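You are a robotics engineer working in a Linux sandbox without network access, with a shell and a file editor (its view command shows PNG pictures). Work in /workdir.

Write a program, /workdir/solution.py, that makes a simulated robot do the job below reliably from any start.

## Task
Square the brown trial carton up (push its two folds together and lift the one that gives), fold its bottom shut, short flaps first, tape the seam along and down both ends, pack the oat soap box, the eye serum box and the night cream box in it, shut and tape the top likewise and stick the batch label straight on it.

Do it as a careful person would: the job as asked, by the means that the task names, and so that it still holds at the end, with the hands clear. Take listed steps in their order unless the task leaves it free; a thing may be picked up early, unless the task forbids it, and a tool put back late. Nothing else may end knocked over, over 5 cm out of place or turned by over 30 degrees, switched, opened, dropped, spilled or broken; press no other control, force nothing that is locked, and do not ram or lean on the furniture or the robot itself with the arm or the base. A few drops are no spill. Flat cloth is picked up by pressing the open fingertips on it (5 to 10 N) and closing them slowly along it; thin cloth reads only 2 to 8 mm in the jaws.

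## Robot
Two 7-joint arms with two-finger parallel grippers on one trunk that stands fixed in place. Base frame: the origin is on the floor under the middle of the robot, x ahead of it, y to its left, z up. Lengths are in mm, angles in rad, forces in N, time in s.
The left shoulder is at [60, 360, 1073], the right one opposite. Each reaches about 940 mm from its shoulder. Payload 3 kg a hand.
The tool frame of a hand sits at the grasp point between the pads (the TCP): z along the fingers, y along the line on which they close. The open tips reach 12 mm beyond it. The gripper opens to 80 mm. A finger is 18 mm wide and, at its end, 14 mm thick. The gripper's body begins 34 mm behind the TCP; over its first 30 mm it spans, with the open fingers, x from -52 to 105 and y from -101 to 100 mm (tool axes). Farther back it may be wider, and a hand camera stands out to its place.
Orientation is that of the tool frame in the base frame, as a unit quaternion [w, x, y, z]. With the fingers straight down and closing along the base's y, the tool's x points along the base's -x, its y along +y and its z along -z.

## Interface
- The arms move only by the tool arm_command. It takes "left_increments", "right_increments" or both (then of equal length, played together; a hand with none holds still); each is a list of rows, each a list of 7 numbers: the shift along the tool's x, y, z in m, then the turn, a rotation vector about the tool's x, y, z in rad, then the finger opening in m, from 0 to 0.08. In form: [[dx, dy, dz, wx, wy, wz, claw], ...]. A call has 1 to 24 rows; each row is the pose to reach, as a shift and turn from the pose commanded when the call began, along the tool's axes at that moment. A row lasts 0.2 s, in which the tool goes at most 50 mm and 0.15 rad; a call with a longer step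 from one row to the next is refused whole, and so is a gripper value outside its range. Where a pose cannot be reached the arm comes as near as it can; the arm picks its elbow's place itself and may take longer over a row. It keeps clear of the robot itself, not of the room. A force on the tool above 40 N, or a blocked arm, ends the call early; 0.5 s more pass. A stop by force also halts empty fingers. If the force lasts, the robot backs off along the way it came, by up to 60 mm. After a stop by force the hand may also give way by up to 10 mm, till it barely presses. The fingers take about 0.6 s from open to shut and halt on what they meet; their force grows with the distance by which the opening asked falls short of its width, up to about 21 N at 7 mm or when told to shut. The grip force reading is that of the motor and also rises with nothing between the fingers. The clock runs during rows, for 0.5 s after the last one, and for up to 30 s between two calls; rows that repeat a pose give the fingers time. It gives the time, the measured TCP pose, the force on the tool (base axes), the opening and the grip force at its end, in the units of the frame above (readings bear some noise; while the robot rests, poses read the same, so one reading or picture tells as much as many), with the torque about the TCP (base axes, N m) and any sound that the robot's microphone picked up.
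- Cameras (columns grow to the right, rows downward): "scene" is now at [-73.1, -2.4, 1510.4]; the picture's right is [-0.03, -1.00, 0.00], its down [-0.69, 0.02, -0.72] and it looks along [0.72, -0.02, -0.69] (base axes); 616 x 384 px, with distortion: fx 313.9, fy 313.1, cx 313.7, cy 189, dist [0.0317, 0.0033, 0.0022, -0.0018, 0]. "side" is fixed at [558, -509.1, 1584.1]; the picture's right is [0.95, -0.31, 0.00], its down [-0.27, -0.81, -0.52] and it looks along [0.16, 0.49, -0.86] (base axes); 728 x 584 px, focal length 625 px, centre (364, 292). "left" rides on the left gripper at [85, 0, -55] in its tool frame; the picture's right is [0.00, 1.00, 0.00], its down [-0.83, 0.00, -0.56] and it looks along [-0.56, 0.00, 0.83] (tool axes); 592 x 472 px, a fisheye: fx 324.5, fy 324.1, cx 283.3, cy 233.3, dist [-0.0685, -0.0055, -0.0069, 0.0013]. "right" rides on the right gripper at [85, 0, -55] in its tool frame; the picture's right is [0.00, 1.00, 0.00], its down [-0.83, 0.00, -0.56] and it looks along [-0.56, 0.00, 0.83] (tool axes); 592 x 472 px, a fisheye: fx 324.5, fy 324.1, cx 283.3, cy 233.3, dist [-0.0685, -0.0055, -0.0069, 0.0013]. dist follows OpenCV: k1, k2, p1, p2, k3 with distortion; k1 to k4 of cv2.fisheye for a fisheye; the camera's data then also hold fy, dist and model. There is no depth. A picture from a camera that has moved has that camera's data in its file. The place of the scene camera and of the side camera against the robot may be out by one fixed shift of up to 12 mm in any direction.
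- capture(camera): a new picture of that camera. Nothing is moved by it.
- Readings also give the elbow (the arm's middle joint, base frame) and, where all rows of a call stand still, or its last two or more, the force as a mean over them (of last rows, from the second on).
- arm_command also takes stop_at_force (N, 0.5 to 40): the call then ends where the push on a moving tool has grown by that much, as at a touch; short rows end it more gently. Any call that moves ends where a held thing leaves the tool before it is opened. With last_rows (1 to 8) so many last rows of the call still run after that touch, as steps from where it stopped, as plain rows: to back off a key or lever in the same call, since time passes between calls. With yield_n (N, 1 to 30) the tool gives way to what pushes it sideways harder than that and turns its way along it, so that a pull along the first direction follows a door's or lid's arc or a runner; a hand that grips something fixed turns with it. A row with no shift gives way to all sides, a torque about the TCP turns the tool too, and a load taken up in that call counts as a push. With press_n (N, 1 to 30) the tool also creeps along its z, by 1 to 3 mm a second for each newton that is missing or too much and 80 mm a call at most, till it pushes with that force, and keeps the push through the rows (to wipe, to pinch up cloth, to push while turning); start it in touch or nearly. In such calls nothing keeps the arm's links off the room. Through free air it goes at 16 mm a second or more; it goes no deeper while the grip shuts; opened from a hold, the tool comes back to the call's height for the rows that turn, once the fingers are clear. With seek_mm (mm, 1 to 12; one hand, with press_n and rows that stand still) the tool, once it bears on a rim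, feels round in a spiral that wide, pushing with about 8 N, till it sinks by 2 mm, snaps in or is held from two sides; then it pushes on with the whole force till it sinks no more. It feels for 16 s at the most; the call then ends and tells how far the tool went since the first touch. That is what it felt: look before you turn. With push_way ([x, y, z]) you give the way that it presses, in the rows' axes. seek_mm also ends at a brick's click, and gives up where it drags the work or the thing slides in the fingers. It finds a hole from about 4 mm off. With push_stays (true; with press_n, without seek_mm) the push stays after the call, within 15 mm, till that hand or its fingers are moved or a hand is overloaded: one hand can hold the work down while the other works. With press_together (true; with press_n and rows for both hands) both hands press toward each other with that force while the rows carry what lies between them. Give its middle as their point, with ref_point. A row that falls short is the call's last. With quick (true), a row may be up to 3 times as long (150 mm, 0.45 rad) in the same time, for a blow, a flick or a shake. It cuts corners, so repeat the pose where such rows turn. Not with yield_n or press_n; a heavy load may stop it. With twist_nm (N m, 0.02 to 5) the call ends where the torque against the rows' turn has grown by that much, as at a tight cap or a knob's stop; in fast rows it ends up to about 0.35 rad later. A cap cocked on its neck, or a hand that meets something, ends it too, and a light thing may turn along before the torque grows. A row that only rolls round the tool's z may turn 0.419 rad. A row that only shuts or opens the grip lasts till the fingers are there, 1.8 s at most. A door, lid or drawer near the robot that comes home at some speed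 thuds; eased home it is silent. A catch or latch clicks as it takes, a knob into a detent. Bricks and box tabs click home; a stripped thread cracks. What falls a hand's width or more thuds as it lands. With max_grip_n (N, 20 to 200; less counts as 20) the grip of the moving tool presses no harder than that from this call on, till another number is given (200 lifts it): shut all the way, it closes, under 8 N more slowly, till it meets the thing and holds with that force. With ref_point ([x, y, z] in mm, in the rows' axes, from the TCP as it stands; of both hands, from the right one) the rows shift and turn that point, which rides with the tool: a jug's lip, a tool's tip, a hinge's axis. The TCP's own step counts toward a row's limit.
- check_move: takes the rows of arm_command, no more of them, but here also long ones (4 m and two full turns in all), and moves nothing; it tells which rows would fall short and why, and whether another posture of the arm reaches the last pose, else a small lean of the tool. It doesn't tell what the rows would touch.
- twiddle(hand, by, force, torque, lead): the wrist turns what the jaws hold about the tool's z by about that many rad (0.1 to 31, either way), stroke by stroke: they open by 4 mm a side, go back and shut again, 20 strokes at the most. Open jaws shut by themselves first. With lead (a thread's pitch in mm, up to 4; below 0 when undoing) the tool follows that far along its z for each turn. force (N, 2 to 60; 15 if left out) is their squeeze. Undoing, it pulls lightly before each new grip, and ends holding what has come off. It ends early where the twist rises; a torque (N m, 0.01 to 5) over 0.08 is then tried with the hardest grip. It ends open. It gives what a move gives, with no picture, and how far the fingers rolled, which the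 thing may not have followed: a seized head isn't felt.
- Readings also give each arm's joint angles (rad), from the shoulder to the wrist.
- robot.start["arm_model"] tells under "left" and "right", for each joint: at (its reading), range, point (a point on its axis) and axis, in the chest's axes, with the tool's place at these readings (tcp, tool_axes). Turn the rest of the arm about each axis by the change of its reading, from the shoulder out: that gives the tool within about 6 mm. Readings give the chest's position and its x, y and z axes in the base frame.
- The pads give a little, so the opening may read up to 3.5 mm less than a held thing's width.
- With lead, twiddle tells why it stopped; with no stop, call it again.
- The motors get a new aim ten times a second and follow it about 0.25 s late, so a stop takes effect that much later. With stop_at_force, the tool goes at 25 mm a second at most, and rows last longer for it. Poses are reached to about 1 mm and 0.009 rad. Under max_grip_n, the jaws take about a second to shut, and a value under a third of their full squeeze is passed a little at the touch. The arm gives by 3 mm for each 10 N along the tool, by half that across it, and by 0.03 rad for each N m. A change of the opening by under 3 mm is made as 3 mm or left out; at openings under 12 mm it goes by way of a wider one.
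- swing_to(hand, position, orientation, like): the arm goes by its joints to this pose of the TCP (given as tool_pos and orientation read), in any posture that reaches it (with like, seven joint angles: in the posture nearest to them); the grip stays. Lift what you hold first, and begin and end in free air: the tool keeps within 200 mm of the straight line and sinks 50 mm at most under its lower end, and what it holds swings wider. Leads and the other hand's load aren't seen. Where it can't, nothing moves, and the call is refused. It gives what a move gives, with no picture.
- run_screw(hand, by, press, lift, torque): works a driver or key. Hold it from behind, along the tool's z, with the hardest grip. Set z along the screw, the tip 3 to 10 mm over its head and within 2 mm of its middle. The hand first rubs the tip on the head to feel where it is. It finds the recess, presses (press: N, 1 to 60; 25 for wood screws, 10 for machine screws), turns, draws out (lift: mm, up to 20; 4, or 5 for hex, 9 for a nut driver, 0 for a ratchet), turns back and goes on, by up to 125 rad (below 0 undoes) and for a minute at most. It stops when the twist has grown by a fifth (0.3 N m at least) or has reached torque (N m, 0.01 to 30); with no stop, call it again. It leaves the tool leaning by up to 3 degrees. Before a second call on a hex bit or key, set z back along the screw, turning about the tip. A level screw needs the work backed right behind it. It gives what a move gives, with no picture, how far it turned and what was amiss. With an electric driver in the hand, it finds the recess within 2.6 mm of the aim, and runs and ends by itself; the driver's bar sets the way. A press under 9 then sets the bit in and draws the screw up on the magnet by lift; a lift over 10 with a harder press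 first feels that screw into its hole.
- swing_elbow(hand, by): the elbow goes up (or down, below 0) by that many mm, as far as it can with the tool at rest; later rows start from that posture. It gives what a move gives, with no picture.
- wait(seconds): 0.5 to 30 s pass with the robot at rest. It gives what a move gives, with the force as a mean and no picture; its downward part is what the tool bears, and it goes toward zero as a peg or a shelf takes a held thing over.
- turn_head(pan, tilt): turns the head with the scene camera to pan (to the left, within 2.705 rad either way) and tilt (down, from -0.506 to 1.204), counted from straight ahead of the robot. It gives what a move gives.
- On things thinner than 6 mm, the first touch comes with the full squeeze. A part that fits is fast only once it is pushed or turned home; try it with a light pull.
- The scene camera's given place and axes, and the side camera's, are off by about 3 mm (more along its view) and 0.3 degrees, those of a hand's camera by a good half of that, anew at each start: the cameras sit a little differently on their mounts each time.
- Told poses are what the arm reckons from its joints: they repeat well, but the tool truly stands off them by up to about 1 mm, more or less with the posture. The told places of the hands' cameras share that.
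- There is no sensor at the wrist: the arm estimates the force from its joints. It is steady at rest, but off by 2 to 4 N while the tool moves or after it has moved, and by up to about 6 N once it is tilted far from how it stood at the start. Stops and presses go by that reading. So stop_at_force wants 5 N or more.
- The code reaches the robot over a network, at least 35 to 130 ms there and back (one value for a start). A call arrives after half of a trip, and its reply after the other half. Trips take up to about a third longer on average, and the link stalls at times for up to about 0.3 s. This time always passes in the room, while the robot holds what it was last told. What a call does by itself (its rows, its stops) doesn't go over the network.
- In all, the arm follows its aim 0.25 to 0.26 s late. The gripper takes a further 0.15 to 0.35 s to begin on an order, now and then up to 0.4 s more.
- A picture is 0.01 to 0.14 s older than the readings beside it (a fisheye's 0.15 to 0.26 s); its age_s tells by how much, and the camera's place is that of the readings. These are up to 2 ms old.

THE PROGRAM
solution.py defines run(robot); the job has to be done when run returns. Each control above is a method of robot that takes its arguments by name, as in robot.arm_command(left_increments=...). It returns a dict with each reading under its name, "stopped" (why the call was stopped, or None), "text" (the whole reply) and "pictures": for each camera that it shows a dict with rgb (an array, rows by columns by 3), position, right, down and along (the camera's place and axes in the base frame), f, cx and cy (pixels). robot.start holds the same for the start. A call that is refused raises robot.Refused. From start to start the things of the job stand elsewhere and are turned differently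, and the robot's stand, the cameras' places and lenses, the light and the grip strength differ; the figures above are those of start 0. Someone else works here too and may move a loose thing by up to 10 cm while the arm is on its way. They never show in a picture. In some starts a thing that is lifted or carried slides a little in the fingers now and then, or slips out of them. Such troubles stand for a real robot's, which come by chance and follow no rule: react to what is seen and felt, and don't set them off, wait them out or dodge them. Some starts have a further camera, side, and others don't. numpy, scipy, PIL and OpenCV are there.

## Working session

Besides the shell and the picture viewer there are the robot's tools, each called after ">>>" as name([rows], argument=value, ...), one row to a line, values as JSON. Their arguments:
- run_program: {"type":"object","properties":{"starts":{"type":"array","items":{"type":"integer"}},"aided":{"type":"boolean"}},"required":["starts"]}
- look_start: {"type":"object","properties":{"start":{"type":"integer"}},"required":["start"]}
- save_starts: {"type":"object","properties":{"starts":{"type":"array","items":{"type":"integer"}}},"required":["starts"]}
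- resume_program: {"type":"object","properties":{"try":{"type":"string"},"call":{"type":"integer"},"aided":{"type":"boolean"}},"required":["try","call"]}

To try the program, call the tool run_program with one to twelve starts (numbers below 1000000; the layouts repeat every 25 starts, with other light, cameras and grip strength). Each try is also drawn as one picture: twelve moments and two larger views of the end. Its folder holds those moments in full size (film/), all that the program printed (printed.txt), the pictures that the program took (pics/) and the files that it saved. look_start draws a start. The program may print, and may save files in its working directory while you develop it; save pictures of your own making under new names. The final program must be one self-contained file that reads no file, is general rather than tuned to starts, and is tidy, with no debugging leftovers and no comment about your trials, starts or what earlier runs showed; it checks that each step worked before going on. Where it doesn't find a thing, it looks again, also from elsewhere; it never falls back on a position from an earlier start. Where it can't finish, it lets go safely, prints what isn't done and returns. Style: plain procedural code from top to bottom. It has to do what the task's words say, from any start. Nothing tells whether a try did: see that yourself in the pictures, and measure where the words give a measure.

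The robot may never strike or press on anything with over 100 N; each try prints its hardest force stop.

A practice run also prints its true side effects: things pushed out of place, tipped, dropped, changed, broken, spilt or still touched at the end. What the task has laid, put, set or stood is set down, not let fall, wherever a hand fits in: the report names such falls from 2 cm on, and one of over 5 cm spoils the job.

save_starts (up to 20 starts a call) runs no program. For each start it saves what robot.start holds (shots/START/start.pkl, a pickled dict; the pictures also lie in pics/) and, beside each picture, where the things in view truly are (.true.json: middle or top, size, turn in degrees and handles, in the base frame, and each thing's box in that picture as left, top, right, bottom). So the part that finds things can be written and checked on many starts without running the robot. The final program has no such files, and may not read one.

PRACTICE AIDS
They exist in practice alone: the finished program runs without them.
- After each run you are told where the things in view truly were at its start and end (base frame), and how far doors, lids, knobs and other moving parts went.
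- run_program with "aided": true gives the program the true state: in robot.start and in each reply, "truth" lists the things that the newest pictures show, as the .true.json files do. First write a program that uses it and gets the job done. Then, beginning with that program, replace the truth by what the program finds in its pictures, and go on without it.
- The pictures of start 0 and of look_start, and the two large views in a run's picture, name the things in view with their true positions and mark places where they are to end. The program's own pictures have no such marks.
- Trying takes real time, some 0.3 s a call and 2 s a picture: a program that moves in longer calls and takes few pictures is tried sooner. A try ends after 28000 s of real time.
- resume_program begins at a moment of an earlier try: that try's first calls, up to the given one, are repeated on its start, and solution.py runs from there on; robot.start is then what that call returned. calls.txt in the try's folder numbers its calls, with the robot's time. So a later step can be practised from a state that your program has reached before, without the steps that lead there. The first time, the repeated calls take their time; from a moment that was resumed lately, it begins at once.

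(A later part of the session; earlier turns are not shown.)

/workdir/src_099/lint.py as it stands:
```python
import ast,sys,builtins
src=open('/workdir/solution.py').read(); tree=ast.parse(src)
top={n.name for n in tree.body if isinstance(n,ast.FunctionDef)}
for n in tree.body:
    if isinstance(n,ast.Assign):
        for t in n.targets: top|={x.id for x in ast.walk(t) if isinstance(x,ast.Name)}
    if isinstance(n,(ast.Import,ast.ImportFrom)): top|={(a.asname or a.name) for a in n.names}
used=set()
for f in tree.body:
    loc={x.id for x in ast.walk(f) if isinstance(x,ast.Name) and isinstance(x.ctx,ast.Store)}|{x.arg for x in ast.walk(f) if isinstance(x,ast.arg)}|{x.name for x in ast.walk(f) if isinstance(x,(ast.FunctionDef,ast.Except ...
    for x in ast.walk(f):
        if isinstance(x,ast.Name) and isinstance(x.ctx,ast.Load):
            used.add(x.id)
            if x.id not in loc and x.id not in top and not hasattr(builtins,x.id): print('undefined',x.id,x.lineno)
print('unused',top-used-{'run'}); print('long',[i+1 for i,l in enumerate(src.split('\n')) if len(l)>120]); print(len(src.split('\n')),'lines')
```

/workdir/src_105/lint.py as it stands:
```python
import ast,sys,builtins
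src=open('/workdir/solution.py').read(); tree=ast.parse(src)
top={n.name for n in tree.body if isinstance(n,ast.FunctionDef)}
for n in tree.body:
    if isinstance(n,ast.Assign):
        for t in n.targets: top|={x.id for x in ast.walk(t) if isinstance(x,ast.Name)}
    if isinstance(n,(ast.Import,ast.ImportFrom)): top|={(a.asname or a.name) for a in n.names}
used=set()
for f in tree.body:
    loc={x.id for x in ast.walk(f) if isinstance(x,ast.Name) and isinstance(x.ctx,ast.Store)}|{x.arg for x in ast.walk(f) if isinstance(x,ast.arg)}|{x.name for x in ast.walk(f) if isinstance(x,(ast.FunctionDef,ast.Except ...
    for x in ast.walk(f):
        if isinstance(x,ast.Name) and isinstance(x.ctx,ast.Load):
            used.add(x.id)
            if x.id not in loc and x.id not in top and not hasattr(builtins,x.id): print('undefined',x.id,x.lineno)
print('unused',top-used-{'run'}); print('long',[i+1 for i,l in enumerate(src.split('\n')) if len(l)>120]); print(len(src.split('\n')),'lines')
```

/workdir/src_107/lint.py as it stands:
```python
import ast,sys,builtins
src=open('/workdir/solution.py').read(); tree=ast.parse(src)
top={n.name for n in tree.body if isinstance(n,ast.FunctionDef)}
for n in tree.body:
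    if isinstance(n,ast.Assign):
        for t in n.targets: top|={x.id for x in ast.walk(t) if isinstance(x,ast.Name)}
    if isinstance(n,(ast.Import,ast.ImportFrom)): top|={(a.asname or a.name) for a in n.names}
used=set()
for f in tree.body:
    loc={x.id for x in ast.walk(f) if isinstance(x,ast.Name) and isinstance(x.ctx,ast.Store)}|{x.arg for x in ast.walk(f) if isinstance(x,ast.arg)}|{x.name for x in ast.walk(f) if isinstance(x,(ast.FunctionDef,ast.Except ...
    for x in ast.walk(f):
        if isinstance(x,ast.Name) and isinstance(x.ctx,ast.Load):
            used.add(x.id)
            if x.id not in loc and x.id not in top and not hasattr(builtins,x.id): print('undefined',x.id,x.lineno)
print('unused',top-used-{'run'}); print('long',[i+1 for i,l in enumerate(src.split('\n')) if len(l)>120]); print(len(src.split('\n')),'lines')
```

>>> run_program(starts=[430,431,432,433,434,435,436,437,438])

```text
start 430: the program ran to its end; ended at 1498 s after 665 calls; force stops 0; side effects: none; picture: runs/113_start430/film.png
truly, at the start (base frame, mm): brown trial carton middle [682.0, 85.0, 732.0], turned -76.0 degrees; oat soap box middle [796.0, -222.0, 745.0], turned 121.0 degrees; brown trial carton inside top [639.0, 75.0, 808.0], turned -76.0 degrees; eye serum box middle [794.0, -347.0, 747.0], turned -157.0 degrees; night cream box middle [609.0, -287.0, 750.0], turned 179.0 degrees; batch label middle [678.0, 305.0, 805.0], turned -94.0 degrees; brown trial carton left bottom flap middle [592.0, 100.0, 738.0], turned to 0.0 degrees (shut 90.0, open 0.0); label feeder middle [704.0, 303.0, 767.0], turned -94.0 degrees; brown trial carton left wall middle [674.0, 119.0, 738.0], turned to 2.0 degrees (shut 90.0, open 0.0); brown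 trial carton front bottom flap middle [596.0, 65.0, 732.0], turned to 0.0 degrees (shut 90.0, open 0.0); brown trial carton left top flap middle [757.0, 139.0, 738.0], turned to 0.0 degrees (shut 90.0, open 0.0); brown trial carton right bottom flap middle [643.0, -114.0, 734.0], turned to -0.0 degrees (shut 90.0, open 0.0); brown trial carton front top flap middle [769.0, 106.0, 732.0], turned to 0.0 degrees (shut 90.0, open 0.0); brown trial carton back bottom flap middle [631.0, -81.0, 741.0], turned to 0.0 degrees (shut 90.0, open 0.0); brown trial carton right wall middle [726.0, -95.0, 734.0], turned to 2.0 degrees (shut 90.0, open 0.0); brown trial carton back wall middle [717.0, -60.0, 741.0], turned to 178.0 degrees (shut 90.0, open 0.0)
truly, at the end (base frame, mm): brown trial carton middle [783.0, -24.0, 782.0], turned -91.0 degrees; oat soap box middle [675.0, -25.0, 748.0], turned -179.0 degrees; brown trial carton inside top [706.0, -22.0, 738.0], turned -91.0 degrees; eye serum box middle [686.0, -25.0, 786.0], turned 0.0 degrees; night cream box middle [749.0, -24.0, 753.0], turned 91.0 degrees; batch label middle [673.0, -21.0, 835.0], turned 180.0 degrees; label feeder middle [704.0, 303.0, 767.0], turned -94.0 degrees; blue tape gun middle [764.0, 475.0, 759.0], turned 11.0 degrees
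truly, parts that move: brown trial carton left bottom flap turns from 90 (shut) to 0 (open) degrees: 0 at the start, 0 to 150.2 on the way, 89.7 at the end; brown trial carton left wall turns from 90 (shut) to 0 (open) degrees: 2 at the start, 2 to 135 on the way, 88.7 at the end; brown trial carton front bottom flap turns from 90 (shut) to 0 (open) degrees: 0 at the start, -75.6 to 90.3 on the way, 90 at the end; brown trial carton left top flap turns from 90 (shut) to 0 (open) degrees: 0 at the start, 0 to 148.6 on the way, 89.9 at the end; brown trial carton right bottom flap turns from 90 (shut) to 0 (open) degrees: -0 at the start, -0 to 153.2 on the way, 89.7 at the end; brown trial carton front top flap turns from 90 (shut) to 0 (open) degrees: 0 at the start, -74.6 to 90.3 on the way, 90.2 at the end; brown trial carton back bottom flap turns from 90 (shut) to 0 (open) degrees: 0 at the start, -75.1 to 90.3 on the way, 90 at the end; brown trial carton right wall turns from 90 (shut) to 0 (open) degrees: 2 at the start, 2 to 135 on the way, 88.7 at the end
The carton is packed, taped and labelled.
END @665 t=1497.7 real=1754

start 431: the program ran to its end; ended at 1501 s after 675 calls; force stops 0; side effects: none; picture: runs/113_start431/film.png
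truly, at the start (base frame, mm): brown trial carton middle [649.0, 132.0, 732.0], turned -83.0 degrees; oat soap box middle [705.0, -218.0, 745.0], turned 170.0 degrees; brown trial carton inside top [604.0, 127.0, 808.0], turned -83.0 degrees; eye serum box middle [659.0, -356.0, 747.0], turned 44.0 degrees; night cream box middle [872.0, -131.0, 750.0], turned 46.0 degrees; batch label middle [710.0, 341.0, 805.0], turned -87.0 degrees; label feeder middle [736.0, 343.0, 767.0], turned -87.0 degrees; brown trial carton left wall middle [645.0, 167.0, 738.0], turned to 2.0 degrees (shut 90.0, open 0.0); brown trial carton left bottom flap middle [560.0, 157.0, 738.0], turned to 0.0 degrees (shut 90.0, open 0.0); brown trial carton left top flap middle [729.0, 176.0, 738.0], turned to 0.0 degrees (shut 90.0, open 0.0); brown trial carton front bottom flap middle [560.0, 121.0, 732.0], turned to 0.0 degrees (shut 90.0, open 0.0); brown trial carton front top flap middle [737.0, 142.0, 732.0], turned to 0.0 degrees (shut 90.0, open 0.0); brown trial carton right bottom flap middle [586.0, -62.0, 734.0], turned to -0.0 degrees (shut 90.0, open 0.0); brown trial carton back bottom flap middle [578.0, -27.0, 741.0], turned to 0.0 degrees (shut 90.0, open 0.0); blue tape gun middle [764.0, 519.0, 759.0], turned 10.0 degrees; brown trial carton back wall middle [666.0, -17.0, 741.0], turned to 178.0 degrees (shut 90.0, open 0.0)
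truly, at the end (base frame, mm): brown trial carton middle [783.0, -1.0, 782.0], turned -91.0 degrees; oat soap box middle [675.0, 0.0, 748.0], turned 0.0 degrees; brown trial carton inside top [706.0, 1.0, 738.0], turned -91.0 degrees; eye serum box middle [686.0, -1.0, 786.0], turned 180.0 degrees; batch label middle [672.0, 1.0, 835.0], turned -180.0 degrees; label feeder middle [736.0, 343.0, 767.0], turned -87.0 degrees; blue tape gun middle [763.0, 526.0, 759.0], turned 10.0 degrees
truly, parts that move: brown trial carton left wall turns from 90 (shut) to 0 (open) degrees: 2 at the start, 2 to 135 on the way, 88.6 at the end; brown trial carton left bottom flap turns from 90 (shut) to 0 (open) degrees: 0 at the start, 0 to 150.1 on the way, 89.7 at the end; brown trial carton left top flap turns from 90 (shut) to 0 (open) degrees: 0 at the start, 0 to 149.6 on the way, 89.9 at the end; brown trial carton front bottom flap turns from 90 (shut) to 0 (open) degrees: 0 at the start, -75.9 to 90.3 on the way, 90 at the end; brown trial carton front top flap turns from 90 (shut) to 0 (open) degrees: 0 at the start, -73.8 to 90.3 on the way, 90.2 at the end; brown trial carton right bottom flap turns from 90 (shut) to 0 (open) degrees: -0 at the start, -0 to 152.7 on the way, 89.7 at the end; brown trial carton back bottom flap turns from 90 (shut) to 0 (open) degrees: 0 at the start, -74.3 to 90.3 on the way, 90 at the end; brown trial carton back wall turns from 90 (shut) to 0 (open) degrees: 178 at the start, 45 to 178 on the way, 91.4 at the end
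The carton is packed, taped and labelled.
END @675 t=1501.2 real=1738

start 432: the program ran to its end; ended at 1489 s after 672 calls; force stops 0; side effects: none; picture: runs/113_start432/film.png
truly, at the start (base frame, mm): brown trial carton middle [714.0, 209.0, 732.0], turned -89.0 degrees; oat soap box middle [626.0, -234.0, 745.0], turned -31.0 degrees; brown trial carton inside top [669.0, 208.0, 808.0], turned -89.0 degrees; eye serum box middle [840.0, -170.0, 747.0], turned -99.0 degrees; night cream box middle [629.0, -118.0, 750.0], turned -146.0 degrees; batch label middle [713.0, 453.0, 805.0], turned -94.0 degrees; brown trial carton left bottom flap middle [628.0, 242.0, 738.0], turned to 0.0 degrees (shut 90.0, open 0.0); brown trial carton front bottom flap middle [625.0, 207.0, 732.0], turned to 0.0 degrees (shut 90.0, open 0.0); brown trial carton right bottom flap middle [633.0, 22.0, 734.0], turned to -0.0 degrees (shut 90.0, open 0.0); brown trial carton back bottom flap middle [628.0, 57.0, 741.0], turned to 0.0 degrees (shut 90.0, open 0.0); brown trial carton left wall middle [713.0, 244.0, 738.0], turned to 2.0 degrees (shut 90.0, open 0.0); label feeder middle [739.0, 451.0, 767.0], turned -94.0 degrees; brown trial carton back wall middle [717.0, 59.0, 741.0], turned to 178.0 degrees (shut 90.0, open 0.0); brown trial carton left top flap middle [798.0, 246.0, 738.0], turned to 0.0 degrees (shut 90.0, open 0.0); brown trial carton front top flap middle [802.0, 211.0, 732.0], turned to 0.0 degrees (shut 90.0, open 0.0); brown trial carton back top flap middle [806.0, 61.0, 741.0], turned to 0.0 degrees (shut 90.0, open 0.0)
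truly, at the end (base frame, mm): brown trial carton middle [785.0, 0.0, 782.0], turned -92.0 degrees; oat soap box middle [676.0, 2.0, 748.0], turned 179.0 degrees; brown trial carton inside top [708.0, 3.0, 738.0], turned -92.0 degrees; eye serum box middle [686.0, 1.0, 786.0], turned -1.0 degrees; night cream box middle [752.0, 1.0, 753.0], turned 180.0 degrees; batch label middle [676.0, 1.0, 835.0], turned 178.0 degrees; label feeder middle [739.0, 451.0, 767.0], turned -94.0 degrees
truly, parts that move: brown trial carton left bottom flap turns from 90 (shut) to 0 (open) degrees: 0 at the start, 0 to 149.9 on the way, 89.7 at the end; brown trial carton front bottom flap turns from 90 (shut) to 0 (open) degrees: 0 at the start, -75.8 to 90.3 on the way, 90 at the end; brown trial carton right bottom flap turns from 90 (shut) to 0 (open) degrees: -0 at the start, -0 to 154.5 on the way, 89.7 at the end; brown trial carton back bottom flap turns from 90 (shut) to 0 (open) degrees: 0 at the start, -74.4 to 90.3 on the way, 90 at the end; brown trial carton left wall turns from 90 (shut) to 0 (open) degrees: 2 at the start, 2 to 135 on the way, 87.9 at the end; brown trial carton back wall turns from 90 (shut) to 0 (open) degrees: 178 at the start, 45 to 178 on the way, 92.1 at the end; brown trial carton left top flap turns from 90 (shut) to 0 (open) degrees: 0 at the start, 0 to 150.9 on the way, 89.9 at the end; brown trial carton front top flap turns from 90 (shut) to 0 (open) degrees: 0 at the start, -73.7 to 90.3 on the way, 90.2 at the end
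The carton is packed, taped and labelled.
END @672 t=1489.3 real=1721

start 433: the program ran to its end; ended at 1533 s after 670 calls; force stops 0; side effects: none; picture: runs/113_start433/film.png
truly, at the start (base frame, mm): brown trial carton middle [735.0, 155.0, 732.0], turned -90.0 degrees; oat soap box middle [692.0, -361.0, 745.0], turned 23.0 degrees; brown trial carton inside top [690.0, 155.0, 808.0], turned -90.0 degrees; eye serum box middle [720.0, -165.0, 747.0], turned 89.0 degrees; night cream box middle [816.0, -144.0, 750.0], turned 92.0 degrees; batch label middle [675.0, 365.0, 805.0], turned -90.0 degrees; brown trial carton left bottom flap middle [650.0, 190.0, 738.0], turned to 0.0 degrees (shut 90.0, open 0.0); brown trial carton front bottom flap middle [646.0, 155.0, 732.0], turned to 0.0 degrees (shut 90.0, open 0.0); label feeder middle [701.0, 365.0, 767.0], turned -90.0 degrees; brown trial carton left wall middle [735.0, 190.0, 738.0], turned to 2.0 degrees (shut 90.0, open 0.0); brown trial carton back bottom flap middle [646.0, 5.0, 741.0], turned to 0.0 degrees (shut 90.0, open 0.0); brown trial carton back wall middle [735.0, 5.0, 741.0], turned to 178.0 degrees (shut 90.0, open 0.0); brown trial carton left top flap middle [820.0, 190.0, 738.0], turned to 0.0 degrees (shut 90.0, open 0.0); brown trial carton front top flap middle [824.0, 155.0, 732.0], turned to 0.0 degrees (shut 90.0, open 0.0); brown trial carton back top flap middle [824.0, 5.0, 741.0], turned to 0.0 degrees (shut 90.0, open 0.0); blue tape gun middle [764.0, 519.0, 759.0], turned 10.0 degrees
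truly, at the end (base frame, mm): brown trial carton middle [784.0, 0.0, 782.0], turned -91.0 degrees; oat soap box middle [675.0, -1.0, 748.0], turned -180.0 degrees; brown trial carton inside top [707.0, 1.0, 738.0], turned -91.0 degrees; eye serum box middle [686.0, -1.0, 786.0], turned 180.0 degrees; night cream box middle [751.0, 0.0, 753.0], turned 0.0 degrees; batch label middle [675.0, 0.0, 835.0], turned 180.0 degrees; label feeder middle [701.0, 365.0, 767.0], turned -90.0 degrees; blue tape gun middle [762.0, 524.0, 759.0], turned 11.0 degrees
truly, parts that move: brown trial carton left bottom flap turns from 90 (shut) to 0 (open) degrees: 0 at the start, 0 to 148.8 on the way, 89.7 at the end; brown trial carton front bottom flap turns from 90 (shut) to 0 (open) degrees: 0 at the start, -76.2 to 90.4 on the way, 90 at the end; brown trial carton left wall turns from 90 (shut) to 0 (open) degrees: 2 at the start, 2 to 135 on the way, 89.2 at the end; brown trial carton back bottom flap turns from 90 (shut) to 0 (open) degrees: 0 at the start, -74.5 to 90.4 on the way, 90 at the end; brown trial carton back wall turns from 90 (shut) to 0 (open) degrees: 178 at the start, 45 to 178 on the way, 90.8 at the end; brown trial carton left top flap turns from 90 (shut) to 0 (open) degrees: 0 at the start, 0 to 149.4 on the way, 89.9 at the end; brown trial carton front top flap turns from 90 (shut) to 0 (open) degrees: 0 at the start, -73.9 to 90.3 on the way, 90.2 at the end; brown trial carton back top flap turns from 90 (shut) to 0 (open) degrees: 0 at the start, -75 to 90.3 on the way, 90.2 at the end
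The carton is packed, taped and labelled.
END @670 t=1533.4 real=1752

start 434: the program ran to its end; ended at 1510 s after 685 calls; force stops 0; side effects: none; picture: runs/113_start434/film.png
truly, at the start (base frame, mm): brown trial carton middle [682.0, 62.0, 732.0], turned -86.0 degrees; oat soap box middle [732.0, -362.0, 745.0], turned 148.0 degrees; brown trial carton inside top [638.0, 59.0, 808.0], turned -86.0 degrees; eye serum box middle [864.0, -295.0, 747.0], turned 161.0 degrees; night cream box middle [681.0, -264.0, 750.0], turned -44.0 degrees; batch label middle [720.0, 308.0, 805.0], turned -101.0 degrees; label feeder middle [745.0, 303.0, 767.0], turned -101.0 degrees; brown trial carton left wall middle [680.0, 97.0, 738.0], turned to 2.0 degrees (shut 90.0, open 0.0); brown trial carton left bottom flap middle [595.0, 91.0, 738.0], turned to 0.0 degrees (shut 90.0, open 0.0); brown trial carton left top flap middle [764.0, 104.0, 738.0], turned to 0.0 degrees (shut 90.0, open 0.0); brown trial carton front bottom flap middle [594.0, 56.0, 732.0], turned to 0.0 degrees (shut 90.0, open 0.0); brown trial carton front top flap middle [771.0, 69.0, 732.0], turned to 0.0 degrees (shut 90.0, open 0.0); brown trial carton back bottom flap middle [605.0, -94.0, 741.0], turned to 0.0 degrees (shut 90.0, open 0.0); blue tape gun middle [814.0, 469.0, 759.0], turned 10.0 degrees; brown trial carton back wall middle [693.0, -87.0, 741.0], turned to 178.0 degrees (shut 90.0, open 0.0); brown trial carton back top flap middle [782.0, -81.0, 741.0], turned to 0.0 degrees (shut 90.0, open 0.0)
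truly, at the end (base frame, mm): brown trial carton middle [783.0, -41.0, 782.0], turned -91.0 degrees; oat soap box middle [675.0, -41.0, 748.0], turned 1.0 degrees; brown trial carton inside top [706.0, -39.0, 738.0], turned -91.0 degrees; night cream box middle [750.0, -39.0, 753.0], turned -89.0 degrees; batch label middle [674.0, -37.0, 835.0], turned 179.0 degrees; label feeder middle [745.0, 303.0, 767.0], turned -101.0 degrees; brown trial carton right top flap middle [704.0, -114.0, 829.0], turned to 89.9 degrees (shut 90.0, open 0.0); brown trial carton right wall middle [704.0, -152.0, 782.0], turned to 89.1 degrees (shut 90.0, open 0.0)
truly, parts that move: brown trial carton left wall turns from 90 (shut) to 0 (open) degrees: 2 at the start, 2 to 135 on the way, 89.1 at the end; brown trial carton left bottom flap turns from 90 (shut) to 0 (open) degrees: 0 at the start, 0 to 150.1 on the way, 89.7 at the end; brown trial carton left top flap turns from 90 (shut) to 0 (open) degrees: 0 at the start, 0 to 152 on the way, 89.9 at the end; brown trial carton front bottom flap turns from 90 (shut) to 0 (open) degrees: 0 at the start, -76.2 to 90.3 on the way, 90 at the end; brown trial carton front top flap turns from 90 (shut) to 0 (open) degrees: 0 at the start, -73.7 to 90.3 on the way, 90.2 at the end; brown trial carton back bottom flap turns from 90 (shut) to 0 (open) degrees: 0 at the start, -74.6 to 90.3 on the way, 90 at the end; brown trial carton back wall turns from 90 (shut) to 0 (open) degrees: 178 at the start, 45 to 178 on the way, 90.9 at the end; brown trial carton back top flap turns from 90 (shut) to 0 (open) degrees: 0 at the start, -75.8 to 90.3 on the way, 90.2 at the end
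The carton is packed, taped and labelled.
END @685 t=1510.1 real=1772

start 435: the program ran to its end; ended at 1555 s after 674 calls; force stops 0; side effects: none; picture: runs/113_start435/film.png
truly, at the start (base frame, mm): oat soap box middle [820.0, -60.0, 745.0], turned -92.0 degrees; brown trial carton inside top [690.0, 255.0, 808.0], turned -90.0 degrees; eye serum box middle [759.0, -195.0, 747.0], turned -42.0 degrees; night cream box middle [643.0, -265.0, 750.0], turned -14.0 degrees; batch label middle [675.0, 465.0, 805.0], turned -90.0 degrees; brown trial carton left bottom flap middle [650.0, 290.0, 738.0], turned to 0.0 degrees (shut 90.0, open 0.0); brown trial carton front bottom flap middle [646.0, 255.0, 732.0], turned to 0.0 degrees (shut 90.0, open 0.0); brown trial carton right bottom flap middle [650.0, 70.0, 734.0], turned to -0.0 degrees (shut 90.0, open 0.0); brown trial carton right wall middle [735.0, 70.0, 734.0], turned to 2.0 degrees (shut 90.0, open 0.0); brown trial carton back bottom flap middle [646.0, 105.0, 741.0], turned to 0.0 degrees (shut 90.0, open 0.0); brown trial carton back wall middle [735.0, 105.0, 741.0], turned to 178.0 degrees (shut 90.0, open 0.0); brown trial carton left wall middle [735.0, 290.0, 738.0], turned to 2.0 degrees (shut 90.0, open 0.0); label feeder middle [701.0, 465.0, 767.0], turned -90.0 degrees; brown trial carton back top flap middle [824.0, 105.0, 741.0], turned to 0.0 degrees (shut 90.0, open 0.0); brown trial carton left top flap middle [820.0, 290.0, 738.0], turned to 0.0 degrees (shut 90.0, open 0.0); brown trial carton front top flap middle [824.0, 255.0, 732.0], turned to 0.0 degrees (shut 90.0, open 0.0)
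truly, at the end (base frame, mm): brown trial carton middle [784.0, 0.0, 782.0], turned -91.0 degrees; oat soap box middle [674.0, -1.0, 748.0], turned 1.0 degrees; brown trial carton inside top [707.0, 1.0, 738.0], turned -91.0 degrees; eye serum box middle [686.0, -1.0, 786.0], turned 0.0 degrees; night cream box middle [753.0, 0.0, 753.0], turned -89.0 degrees; batch label middle [676.0, 2.0, 835.0], turned 180.0 degrees; label feeder middle [701.0, 465.0, 767.0], turned -90.0 degrees
truly, parts that move: brown trial carton left bottom flap turns from 90 (shut) to 0 (open) degrees: 0 at the start, 0 to 149.9 on the way, 89.7 at the end; brown trial carton front bottom flap turns from 90 (shut) to 0 (open) degrees: 0 at the start, -76 to 90.4 on the way, 90 at the end; brown trial carton right bottom flap turns from 90 (shut) to 0 (open) degrees: -0 at the start, -0 to 154.4 on the way, 89.7 at the end; brown trial carton right wall turns from 90 (shut) to 0 (open) degrees: 2 at the start, 2 to 135 on the way, 89.4 at the end; brown trial carton back bottom flap turns from 90 (shut) to 0 (open) degrees: 0 at the start, -75.7 to 90.3 on the way, 90 at the end; brown trial carton back wall turns from 90 (shut) to 0 (open) degrees: 178 at the start, 45 to 178 on the way, 90.6 at the end; brown trial carton left wall turns from 90 (shut) to 0 (open) degrees: 2 at the start, 2 to 135 on the way, 89.4 at the end; brown trial carton back top flap turns from 90 (shut) to 0 (open) degrees: 0 at the start, -75.4 to 90.4 on the way, 90.3 at the end
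The carton is packed, taped and labelled.
END @674 t=1554.5 real=1741

start 436: the program ran to its end; ended at 1502 s after 681 calls; force stops 0; side effects: none; picture: runs/113_start436/film.png
truly, at the start (base frame, mm): oat soap box middle [692.0, -212.0, 745.0], turned 38.0 degrees; brown trial carton inside top [690.0, 305.0, 808.0], turned -90.0 degrees; eye serum box middle [817.0, -70.0, 747.0], turned 119.0 degrees; night cream box middle [639.0, -77.0, 750.0], turned 87.0 degrees; batch label middle [675.0, 515.0, 805.0], turned -90.0 degrees; brown trial carton left bottom flap middle [650.0, 340.0, 738.0], turned to 0.0 degrees (shut 90.0, open 0.0); brown trial carton front bottom flap middle [646.0, 305.0, 732.0], turned to 0.0 degrees (shut 90.0, open 0.0); brown trial carton back bottom flap middle [646.0, 155.0, 741.0], turned to 0.0 degrees (shut 90.0, open 0.0); brown trial carton right bottom flap middle [650.0, 120.0, 734.0], turned to -0.0 degrees (shut 90.0, open 0.0); brown trial carton left wall middle [735.0, 340.0, 738.0], turned to 2.0 degrees (shut 90.0, open 0.0); label feeder middle [701.0, 515.0, 767.0], turned -90.0 degrees
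truly, at the end (base frame, mm): brown trial carton middle [784.0, 27.0, 782.0], turned -91.0 degrees; oat soap box middle [675.0, 27.0, 748.0], turned -180.0 degrees; brown trial carton inside top [707.0, 28.0, 738.0], turned -91.0 degrees; eye serum box middle [686.0, 26.0, 786.0], turned -180.0 degrees; night cream box middle [750.0, 26.0, 753.0], turned 0.0 degrees; batch label middle [676.0, 27.0, 835.0], turned 180.0 degrees; label feeder middle [701.0, 515.0, 767.0], turned -90.0 degrees
truly, parts that move: brown trial carton left bottom flap turns from 90 (shut) to 0 (open) degrees: 0 at the start, 0 to 150.2 on the way, 89.7 at the end; brown trial carton front bottom flap turns from 90 (shut) to 0 (open) degrees: 0 at the start, -76.7 to 90.3 on the way, 90 at the end; brown trial carton back bottom flap turns from 90 (shut) to 0 (open) degrees: 0 at the start, -74.9 to 90.3 on the way, 90 at the end; brown trial carton right bottom flap turns from 90 (shut) to 0 (open) degrees: -0 at the start, -0 to 152.4 on the way, 89.7 at the end; brown trial carton left wall turns from 90 (shut) to 0 (open) degrees: 2 at the start, 2 to 135 on the way, 88.8 at the end; brown trial carton back wall turns from 90 (shut) to 0 (open) degrees: 178 at the start, 45 to 178 on the way, 91.2 at the end; brown trial carton back top flap turns from 90 (shut) to 0 (open) degrees: 0 at the start, -75.6 to 90.3 on the way, 90.2 at the end; brown trial carton right wall turns from 90 (shut) to 0 (open) degrees: 2 at the start, 2 to 135 on the way, 88.8 at the end
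The carton is packed, taped and labelled.
END @681 t=1502.2 real=1734

start 437: the program ran to its end; ended at 1533 s after 678 calls; force stops 0; side effects: none; picture: runs/113_start437/film.png
truly, at the start (base frame, mm): oat soap box middle [674.0, -72.0, 745.0], turned 146.0 degrees; brown trial carton inside top [679.0, 267.0, 808.0], turned -100.0 degrees; eye serum box middle [587.0, -73.0, 747.0], turned -93.0 degrees; night cream box middle [644.0, -243.0, 750.0], turned -134.0 degrees; batch label middle [757.0, 457.0, 805.0], turned -93.0 degrees; brown trial carton left bottom flap middle [645.0, 309.0, 738.0], turned to 0.0 degrees (shut 90.0, open 0.0); brown trial carton front bottom flap middle [635.0, 275.0, 732.0], turned to 0.0 degrees (shut 90.0, open 0.0); brown trial carton right bottom flap middle [606.0, 92.0, 734.0], turned to -0.0 degrees (shut 90.0, open 0.0); brown trial carton back bottom flap middle [608.0, 128.0, 741.0], turned to 0.0 degrees (shut 90.0, open 0.0); brown trial carton left wall middle [729.0, 294.0, 738.0], turned to 2.0 degrees (shut 90.0, open 0.0); brown trial carton right wall middle [690.0, 77.0, 734.0], turned to 2.0 degrees (shut 90.0, open 0.0); brown trial carton back wall middle [696.0, 112.0, 741.0], turned to 178.0 degrees (shut 90.0, open 0.0); label feeder middle [783.0, 456.0, 767.0], turned -93.0 degrees; brown trial carton left top flap middle [813.0, 278.0, 738.0], turned to 0.0 degrees (shut 90.0, open 0.0); brown trial carton right top flap middle [773.0, 62.0, 734.0], turned to -0.0 degrees (shut 90.0, open 0.0); brown trial carton front top flap middle [810.0, 243.0, 732.0], turned to 0.0 degrees (shut 90.0, open 0.0)
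truly, at the end (base frame, mm): brown trial carton middle [784.0, 0.0, 782.0], turned -91.0 degrees; oat soap box middle [677.0, 0.0, 748.0], turned 180.0 degrees; brown trial carton inside top [708.0, 1.0, 738.0], turned -91.0 degrees; eye serum box middle [689.0, 0.0, 786.0], turned 0.0 degrees; night cream box middle [751.0, 0.0, 753.0], turned -180.0 degrees; batch label middle [678.0, 2.0, 835.0], turned 179.0 degrees; label feeder middle [783.0, 456.0, 767.0], turned -93.0 degrees
truly, parts that move: brown trial carton left bottom flap turns from 90 (shut) to 0 (open) degrees: 0 at the start, 0 to 152.2 on the way, 89.7 at the end; brown trial carton front bottom flap turns from 90 (shut) to 0 (open) degrees: 0 at the start, -76.3 to 90.3 on the way, 90 at the end; brown trial carton right bottom flap turns from 90 (shut) to 0 (open) degrees: -0 at the start, -0 to 152.6 on the way, 89.7 at the end; brown trial carton back bottom flap turns from 90 (shut) to 0 (open) degrees: 0 at the start, -75.6 to 90.3 on the way, 90 at the end; brown trial carton left wall turns from 90 (shut) to 0 (open) degrees: 2 at the start, 2 to 135 on the way, 88.9 at the end; brown trial carton right wall turns from 90 (shut) to 0 (open) degrees: 2 at the start, 2 to 135 on the way, 88.9 at the end; brown trial carton back wall turns from 90 (shut) to 0 (open) degrees: 178 at the start, 45 to 178 on the way, 91.1 at the end; brown trial carton left top flap turns from 90 (shut) to 0 (open) degrees: 0 at the start, 0 to 150.8 on the way, 89.9 at the end
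The carton is packed, taped and labelled.
END @678 t=1533.5 real=1787

start 438: the program ran to its end; ended at 1657 s after 736 calls; force stops 0; side effects: none; picture: runs/113_start438/film.png
truly, at the start (base frame, mm): brown trial carton middle [765.0, 289.0, 732.0], turned -98.0 degrees; oat soap box middle [745.0, -102.0, 745.0], turned 95.0 degrees; brown trial carton inside top [721.0, 295.0, 808.0], turned -98.0 degrees; eye serum box middle [662.0, -113.0, 747.0], turned -67.0 degrees; night cream box middle [671.0, -235.0, 750.0], turned 131.0 degrees; batch label middle [747.0, 501.0, 805.0], turned -80.0 degrees; brown trial carton left bottom flap middle [686.0, 336.0, 738.0], turned to 0.0 degrees (shut 90.0, open 0.0); brown trial carton front bottom flap middle [677.0, 301.0, 732.0], turned to 0.0 degrees (shut 90.0, open 0.0); brown trial carton back bottom flap middle [656.0, 153.0, 741.0], turned to 0.0 degrees (shut 90.0, open 0.0); brown trial carton right bottom flap middle [655.0, 118.0, 734.0], turned to -0.0 degrees (shut 90.0, open 0.0); brown trial carton left wall middle [770.0, 324.0, 738.0], turned to 2.0 degrees (shut 90.0, open 0.0); label feeder middle [772.0, 505.0, 767.0], turned -80.0 degrees; brown trial carton back wall middle [744.0, 141.0, 741.0], turned to 178.0 degrees (shut 90.0, open 0.0); brown trial carton right wall middle [739.0, 106.0, 734.0], turned to 2.0 degrees (shut 90.0, open 0.0)
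truly, at the end (base frame, mm): brown trial carton middle [784.0, 27.0, 782.0], turned -92.0 degrees; oat soap box middle [674.0, 27.0, 748.0], turned 180.0 degrees; brown trial carton inside top [708.0, 29.0, 738.0], turned -92.0 degrees; eye serum box middle [684.0, 27.0, 787.0], turned -1.0 degrees; night cream box middle [743.0, 19.0, 753.0], turned 87.0 degrees; batch label middle [677.0, 28.0, 835.0], turned 179.0 degrees; label feeder middle [772.0, 505.0, 767.0], turned -80.0 degrees
truly, parts that move: brown trial carton left bottom flap turns from 90 (shut) to 0 (open) degrees: 0 at the start, 0 to 150.9 on the way, 89.7 at the end; brown trial carton front bottom flap turns from 90 (shut) to 0 (open) degrees: 0 at the start, -76.5 to 90.3 on the way, 90 at the end; brown trial carton back bottom flap turns from 90 (shut) to 0 (open) degrees: 0 at the start, -75.7 to 90.3 on the way, 90 at the end; brown trial carton right bottom flap turns from 90 (shut) to 0 (open) degrees: -0 at the start, -0 to 152.7 on the way, 89.7 at the end; brown trial carton left wall turns from 90 (shut) to 0 (open) degrees: 2 at the start, 2 to 135 on the way, 88.5 at the end; brown trial carton back wall turns from 90 (shut) to 0 (open) degrees: 178 at the start, 45 to 178 on the way, 91.5 at the end; brown trial carton right wall turns from 90 (shut) to 0 (open) degrees: 2 at the start, 2 to 135 on the way, 88.5 at the end; brown trial carton back top flap turns from 90 (shut) to 0 (open) degrees: 0 at the start, -75.6 to 90.3 on the way, 90.2 at the end
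The carton is packed, taped and labelled.
END @736 t=1656.6 real=1889
```

```bash
cd /workdir/runs; for d in 113_start*; do echo "== $d $(grep GAIN $d/log.txt | cut -c1-150)"; grep -E "TROUBLE|tape seen|white|  gun |!!|\*\*" $d/log.txt | grep -v "zip\|tape run" | cut -c1-130 | head -24; done 2>&1 | head -150
```

```text
== 113_start430 GAIN 212 {'scene': np.float64(1.3766233766233766), 'right': np.float64(1.311340206185567), 'left': np.float64(1.6649214659685865), 'side': np.float64(
    white [670.6 308.9  -4.3] 0.94 None
    white [808.2 296.5  88.3] 0.55 None
    white [814.7 134.6  -8.6] 0.82 None
    white [673.1 304.2  -4.1] 0.96 None
    gun [713.1 445.3  10.7] 0.83 False None
    gun [719.5 443.   10.6] 0.86 False None
    gun [721.1 483.1  11.6] 0.78 False None
        gun in hand None None None
        gun in hand None None None
   ** 233 heard: snap
        gun in hand None None None
   ** 251 heard: snap
        gun in hand None None None
    tape seen 1.00 min 0.17 med 0.22
    tape seen 1.00 min 0.22 med 0.23
    tape seen 1.00 min 0.20 med 0.21
    white [805.9 263.6 -86.8] 0.19 None
    white [673.4 304.3  -4.4] 0.96 None
    gun [720.1 482.2  11.7] 0.81 False None
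        gun in hand None None None
        gun in hand None None None
   ** 509 heard: snap
        gun in hand None None None
   ** 529 heard: snap
== 113_start431 GAIN 212 {'scene': np.float64(1.4070796460176993), 'right': np.float64(1.618320610687023), 'left': np.float64(1.41019955654102), 'side': np.float64(1.
    white [712.6 340.7   2.1] 0.92 None
    white [705.5 341.1   3. ] 0.96 None
    gun [724.1 491.3  10.7] 0.86 False None
    gun [718.6 493.7  10.4] 0.94 False None
    gun [718.6 523.4  10.8] 0.95 False None
        gun in hand None None None
        gun in hand None None None
   ** 233 heard: snap
        gun in hand None None None
   ** 258 heard: snap
        gun in hand None None None
    tape seen 1.00 min 0.17 med 0.23
    tape seen 1.00 min 0.23 med 0.23
    tape seen 1.00 min 0.21 med 0.22
    white [705.5 341.1   3. ] 0.97 None
    gun [722.2 524.1  10.9] 0.95 False None
        gun in hand None None None
        gun in hand None None None
   ** 516 heard: snap
        gun in hand None None None
   ** 539 heard: snap
        gun in hand None None None
    tape seen 1.00 min 0.19 med 0.22
    tape seen 1.00 min 0.22 med 0.22
== 113_start432 GAIN 100 {'scene': np.float64(0.6198347107438016), 'right': np.float64(0.6085192697768762), 'left': np.float64(0.6787330316742081), 'side': np.float64
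    white [699.5 453.9  -4. ] 0.96 None
    white [706.6 455.   -4.7] 0.95 None
    gun [706.3 591.3  10.7] 0.82 False None
    gun [717.4 595.2  10.4] 0.93 False None
    gun [716.3 637.3  10.7] 0.93 False None
        gun in hand None None None
        gun in hand None None None
   ** 236 heard: snap
        gun in hand None None None
        gun in hand None None None
    tape seen 1.00 min 0.17 med 0.21
    tape seen 1.00 min 0.21 med 0.22
    tape seen 1.00 min 0.19 med 0.19
    white [706.6 454.8  -4.4] 0.96 None
    gun [719.2 637.8  10.7] 0.94 False None
        gun in hand None None None
        gun in hand None None None
   ** 515 heard: snap
        gun in hand None None None
   ** 536 heard: snap
        gun in hand None None None
    tape seen 1.00 min 0.18 med 0.21
    tape seen 1.00 min 0.21 med 0.22
    tape seen 1.00 min 0.18 med 0.19
== 113_start433 GAIN 212 {'scene': np.float64(1.322245322245322), 'right': np.float64(1.358974358974359), 'left': np.float64(1.4964705882352942), 'side': np.float64(1
    white [654.7 363.1   0.8] 0.89 None
    white [667.4 363.7   0.7] 0.95 None
    gun [699.1 488.9  10.6] 0.85 False None
    gun [714.8 492.4  10.7] 0.95 False None
    gun [715.  541.6  11.2] 0.95 False None
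        gun in hand None None None
        gun in hand None None None
   ** 232 heard: snap
        gun in hand None None None
   ** 253 heard: snap
        gun in hand None None None
    tape seen 1.00 min 0.16 med 0.21
    tape seen 1.00 min 0.21 med 0.22
    tape seen 1.00 min 0.19 med 0.20
    white [667.5 364.2   0.3] 0.96 None
    gun [716.5 541.1  11.4] 0.95 False None
        gun in hand None None None
        gun in hand None None None
   ** 511 heard: snap
        gun in hand None None None
   ** 534 heard: snap
        gun in hand None None None
    tape seen 1.00 min 0.18 med 0.22
    tape seen 1.00 min 0.22 med 0.23
== 113_start434 GAIN 212 {'scene': np.float64(1.4553775743707096), 'right': np.float64(1.2669322709163346), 'left': np.float64(1.8488372093023255), 'side': np.float64
    white [730.4 305.6 -11. ] 0.94 None
    white [851.5 126.3 -79.3] 0.8 None
    white [716.8 309.9 -11. ] 0.94 None
    gun [782.5 438.4  10.5] 0.87 False None
    gun [768.5 443.6  10.4] 0.94 False None
    gun [768.5 483.8  10.7] 0.94 False None
        gun in hand None None None
        gun in hand None None None
   ** 240 heard: snap
        gun in hand None None None
   ** 265 heard: snap
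        gun in hand None None None
    tape seen 1.00 min 0.11 med 0.18
    tape seen 1.00 min 0.21 med 0.22
    tape seen 1.00 min 0.20 med 0.21
    white [843.4 261.6  92.5] 0.19 None
    white [716.3 309.9 -11. ] 0.94 None
    gun [772.  484.1  10.7] 0.94 False None
        gun in hand None None None
        gun in hand None None None
   ** 523 heard: snap
        gun in hand None None None
   ** 550 heard: snap
        gun in hand None None None
== 113_start435 GAIN 212 {'scene': np.float64(1.4894613583138172), 'right': np.float64(1.6101265822784812), 'left': np.float64(1.3766233766233766), 'side': np.float64
    white [669.6 459.4   0.3] 0.94 None
    white [668.5 465.    0.4] 0.96 None
    gun [714.5 585.5  10.6] 0.86 False None
    gun [715.8 593.   10.7] 0.93 False None
    gun [715.4 643.   11.2] 0.94 False None
        gun in hand None None None
        gun in hand None None None
   ** 239 heard: snap
        gun in hand None None None
   ** 263 heard: snap
        gun in hand None None None
    tape seen 1.00 min 0.17 med 0.22
    tape seen 1.00 min 0.22 med 0.23
    tape seen 1.00 min 0.20 med 0.20
    white [668.6 464.6   0.2] 0.95 None
    gun [719.  643.8  11.5] 0.95 False None
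        gun in hand None None None
        gun in hand None None None
   ** 518 heard: snap
        gun in hand None None None
   ** 538 heard: snap
        gun in hand None None None
    tape seen 1.00 min 0.13 med 0.18
    tape seen 1.00 min 0.23 med 0.24
```

```bash
cd /workdir/runs; grep -E "TROUBLE|!!" 113_start*/log.txt | cut -c1-200; grep -E "^STEP" 113_start438/log.txt; grep -n "slip\|left the tool\|leaves" 113_start438/calls.txt | head; ls 113_start438 113_start438/film
```

```text
113_start438/log.txt:   !! 448 stopped in row 4 (right hand): the held thing left the tool; the commanded pose is now the measured one
113_start438/log.txt:    TROUBLE pack a move was stopped (stopped in row 4 (right hand): the held thing left the tool; the commanded pose is now the measured one) 448
STEP 0 find the table @0 t=0
STEP 1 set the boxes aside @5 t=7
STEP 2 square the carton @55 t=95
STEP 3 turn it bottom up @118 t=252
STEP 4 open out its bottom @133 t=294
STEP 5 fold the bottom shut @162 t=374
STEP 6 tape the bottom @188 t=452
STEP 7 slide the carton clear @287 t=655
STEP 8 turn it on its side @307 t=717
STEP 9 turn it upright @322 t=758
STEP 10 open out its top @337 t=800
STEP 11 pack the oat soap box @366 t=879
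STEP 12 pack the night cream box @395 t=939
STEP 13 pack the eye serum box @431 t=1005
STEP 14 fold the top shut @518 t=1172
STEP 15 tape the top @544 t=1248
STEP 16 slide the carton clear @629 t=1431
STEP 17 lay the label on @649 t=1494
STEP 18 press the label down @690 t=1584
STEP 19 put the tape gun back @720 t=1625
STEP 20 take the hands clear @732 t=1647
113_start438:
calls.txt
film
film.png
joints.txt
log.txt
pics
printed.txt
solution.py
state.pkl

113_start438/film:
00_0s.png
01_46s.png
02_119s.png
03_194s.png
04_389s.png
05_526s.png
06_663s.png
07_824s.png
08_1080s.png
09_1272s.png
10_1522s.png
11_1657s.png
```

View /workdir/runs/113_start438/film.png

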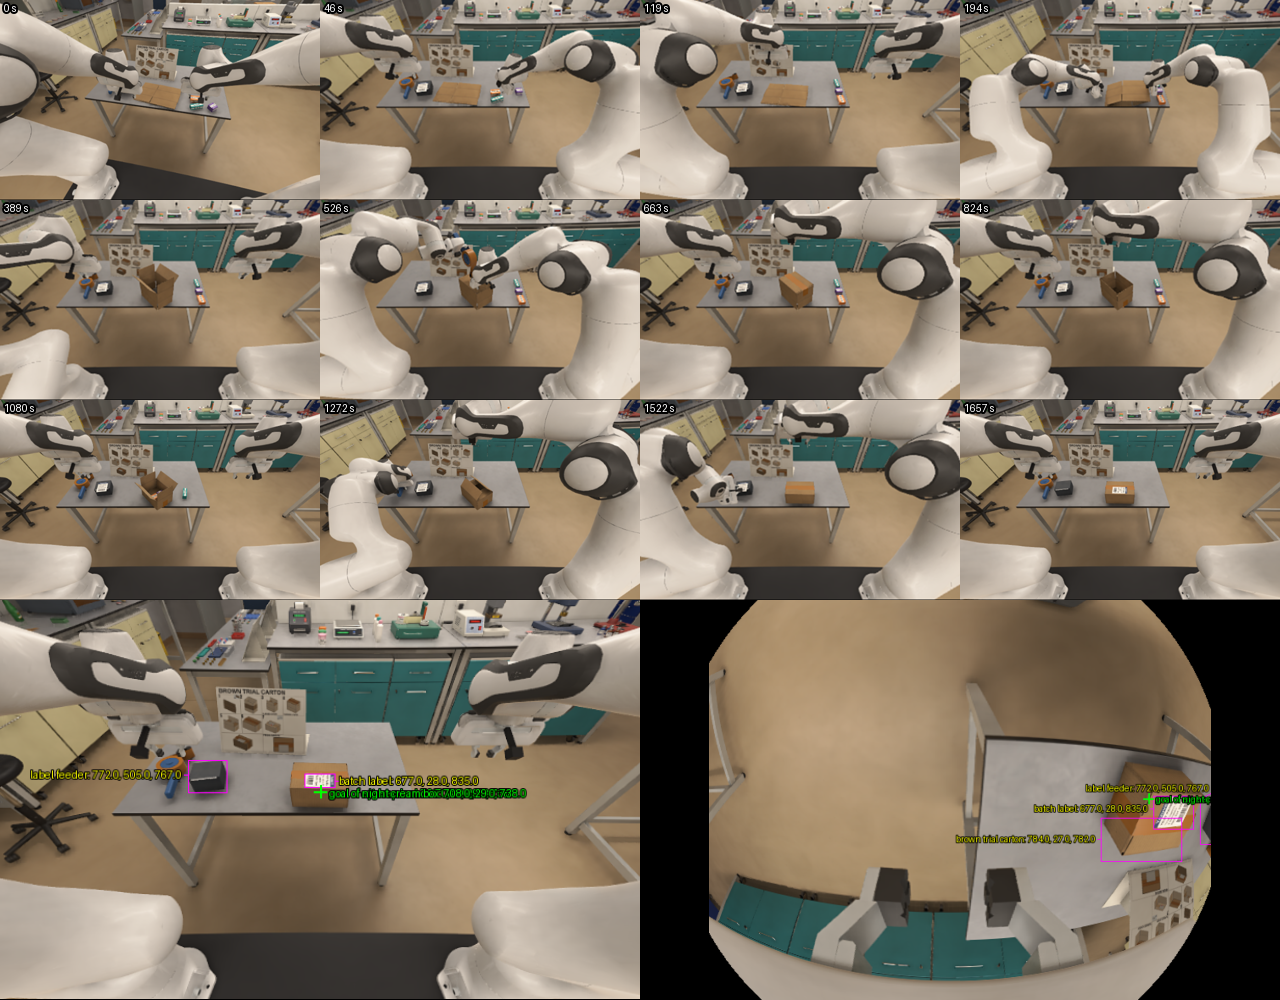

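```bash
cd /workdir/src; ./mk.py final; python3 lint.py; cp -r /workdir/src /workdir/src_114; cd /workdir; wc -l solution.py; md5sum solution.py; grep -nE "DEV|truth|open\(|pickle|\"side\"" solution.py | head
```

```text
unused set()
long []
1840 lines
1839 solution.py
7a9553001c49b5965c0537f71f84a1a1  solution.py
932:def pop_open():
1008:        pop_open()
1183:def place_in_the_open(hinge):
1742:    place_in_the_open(top - 1.5)
```

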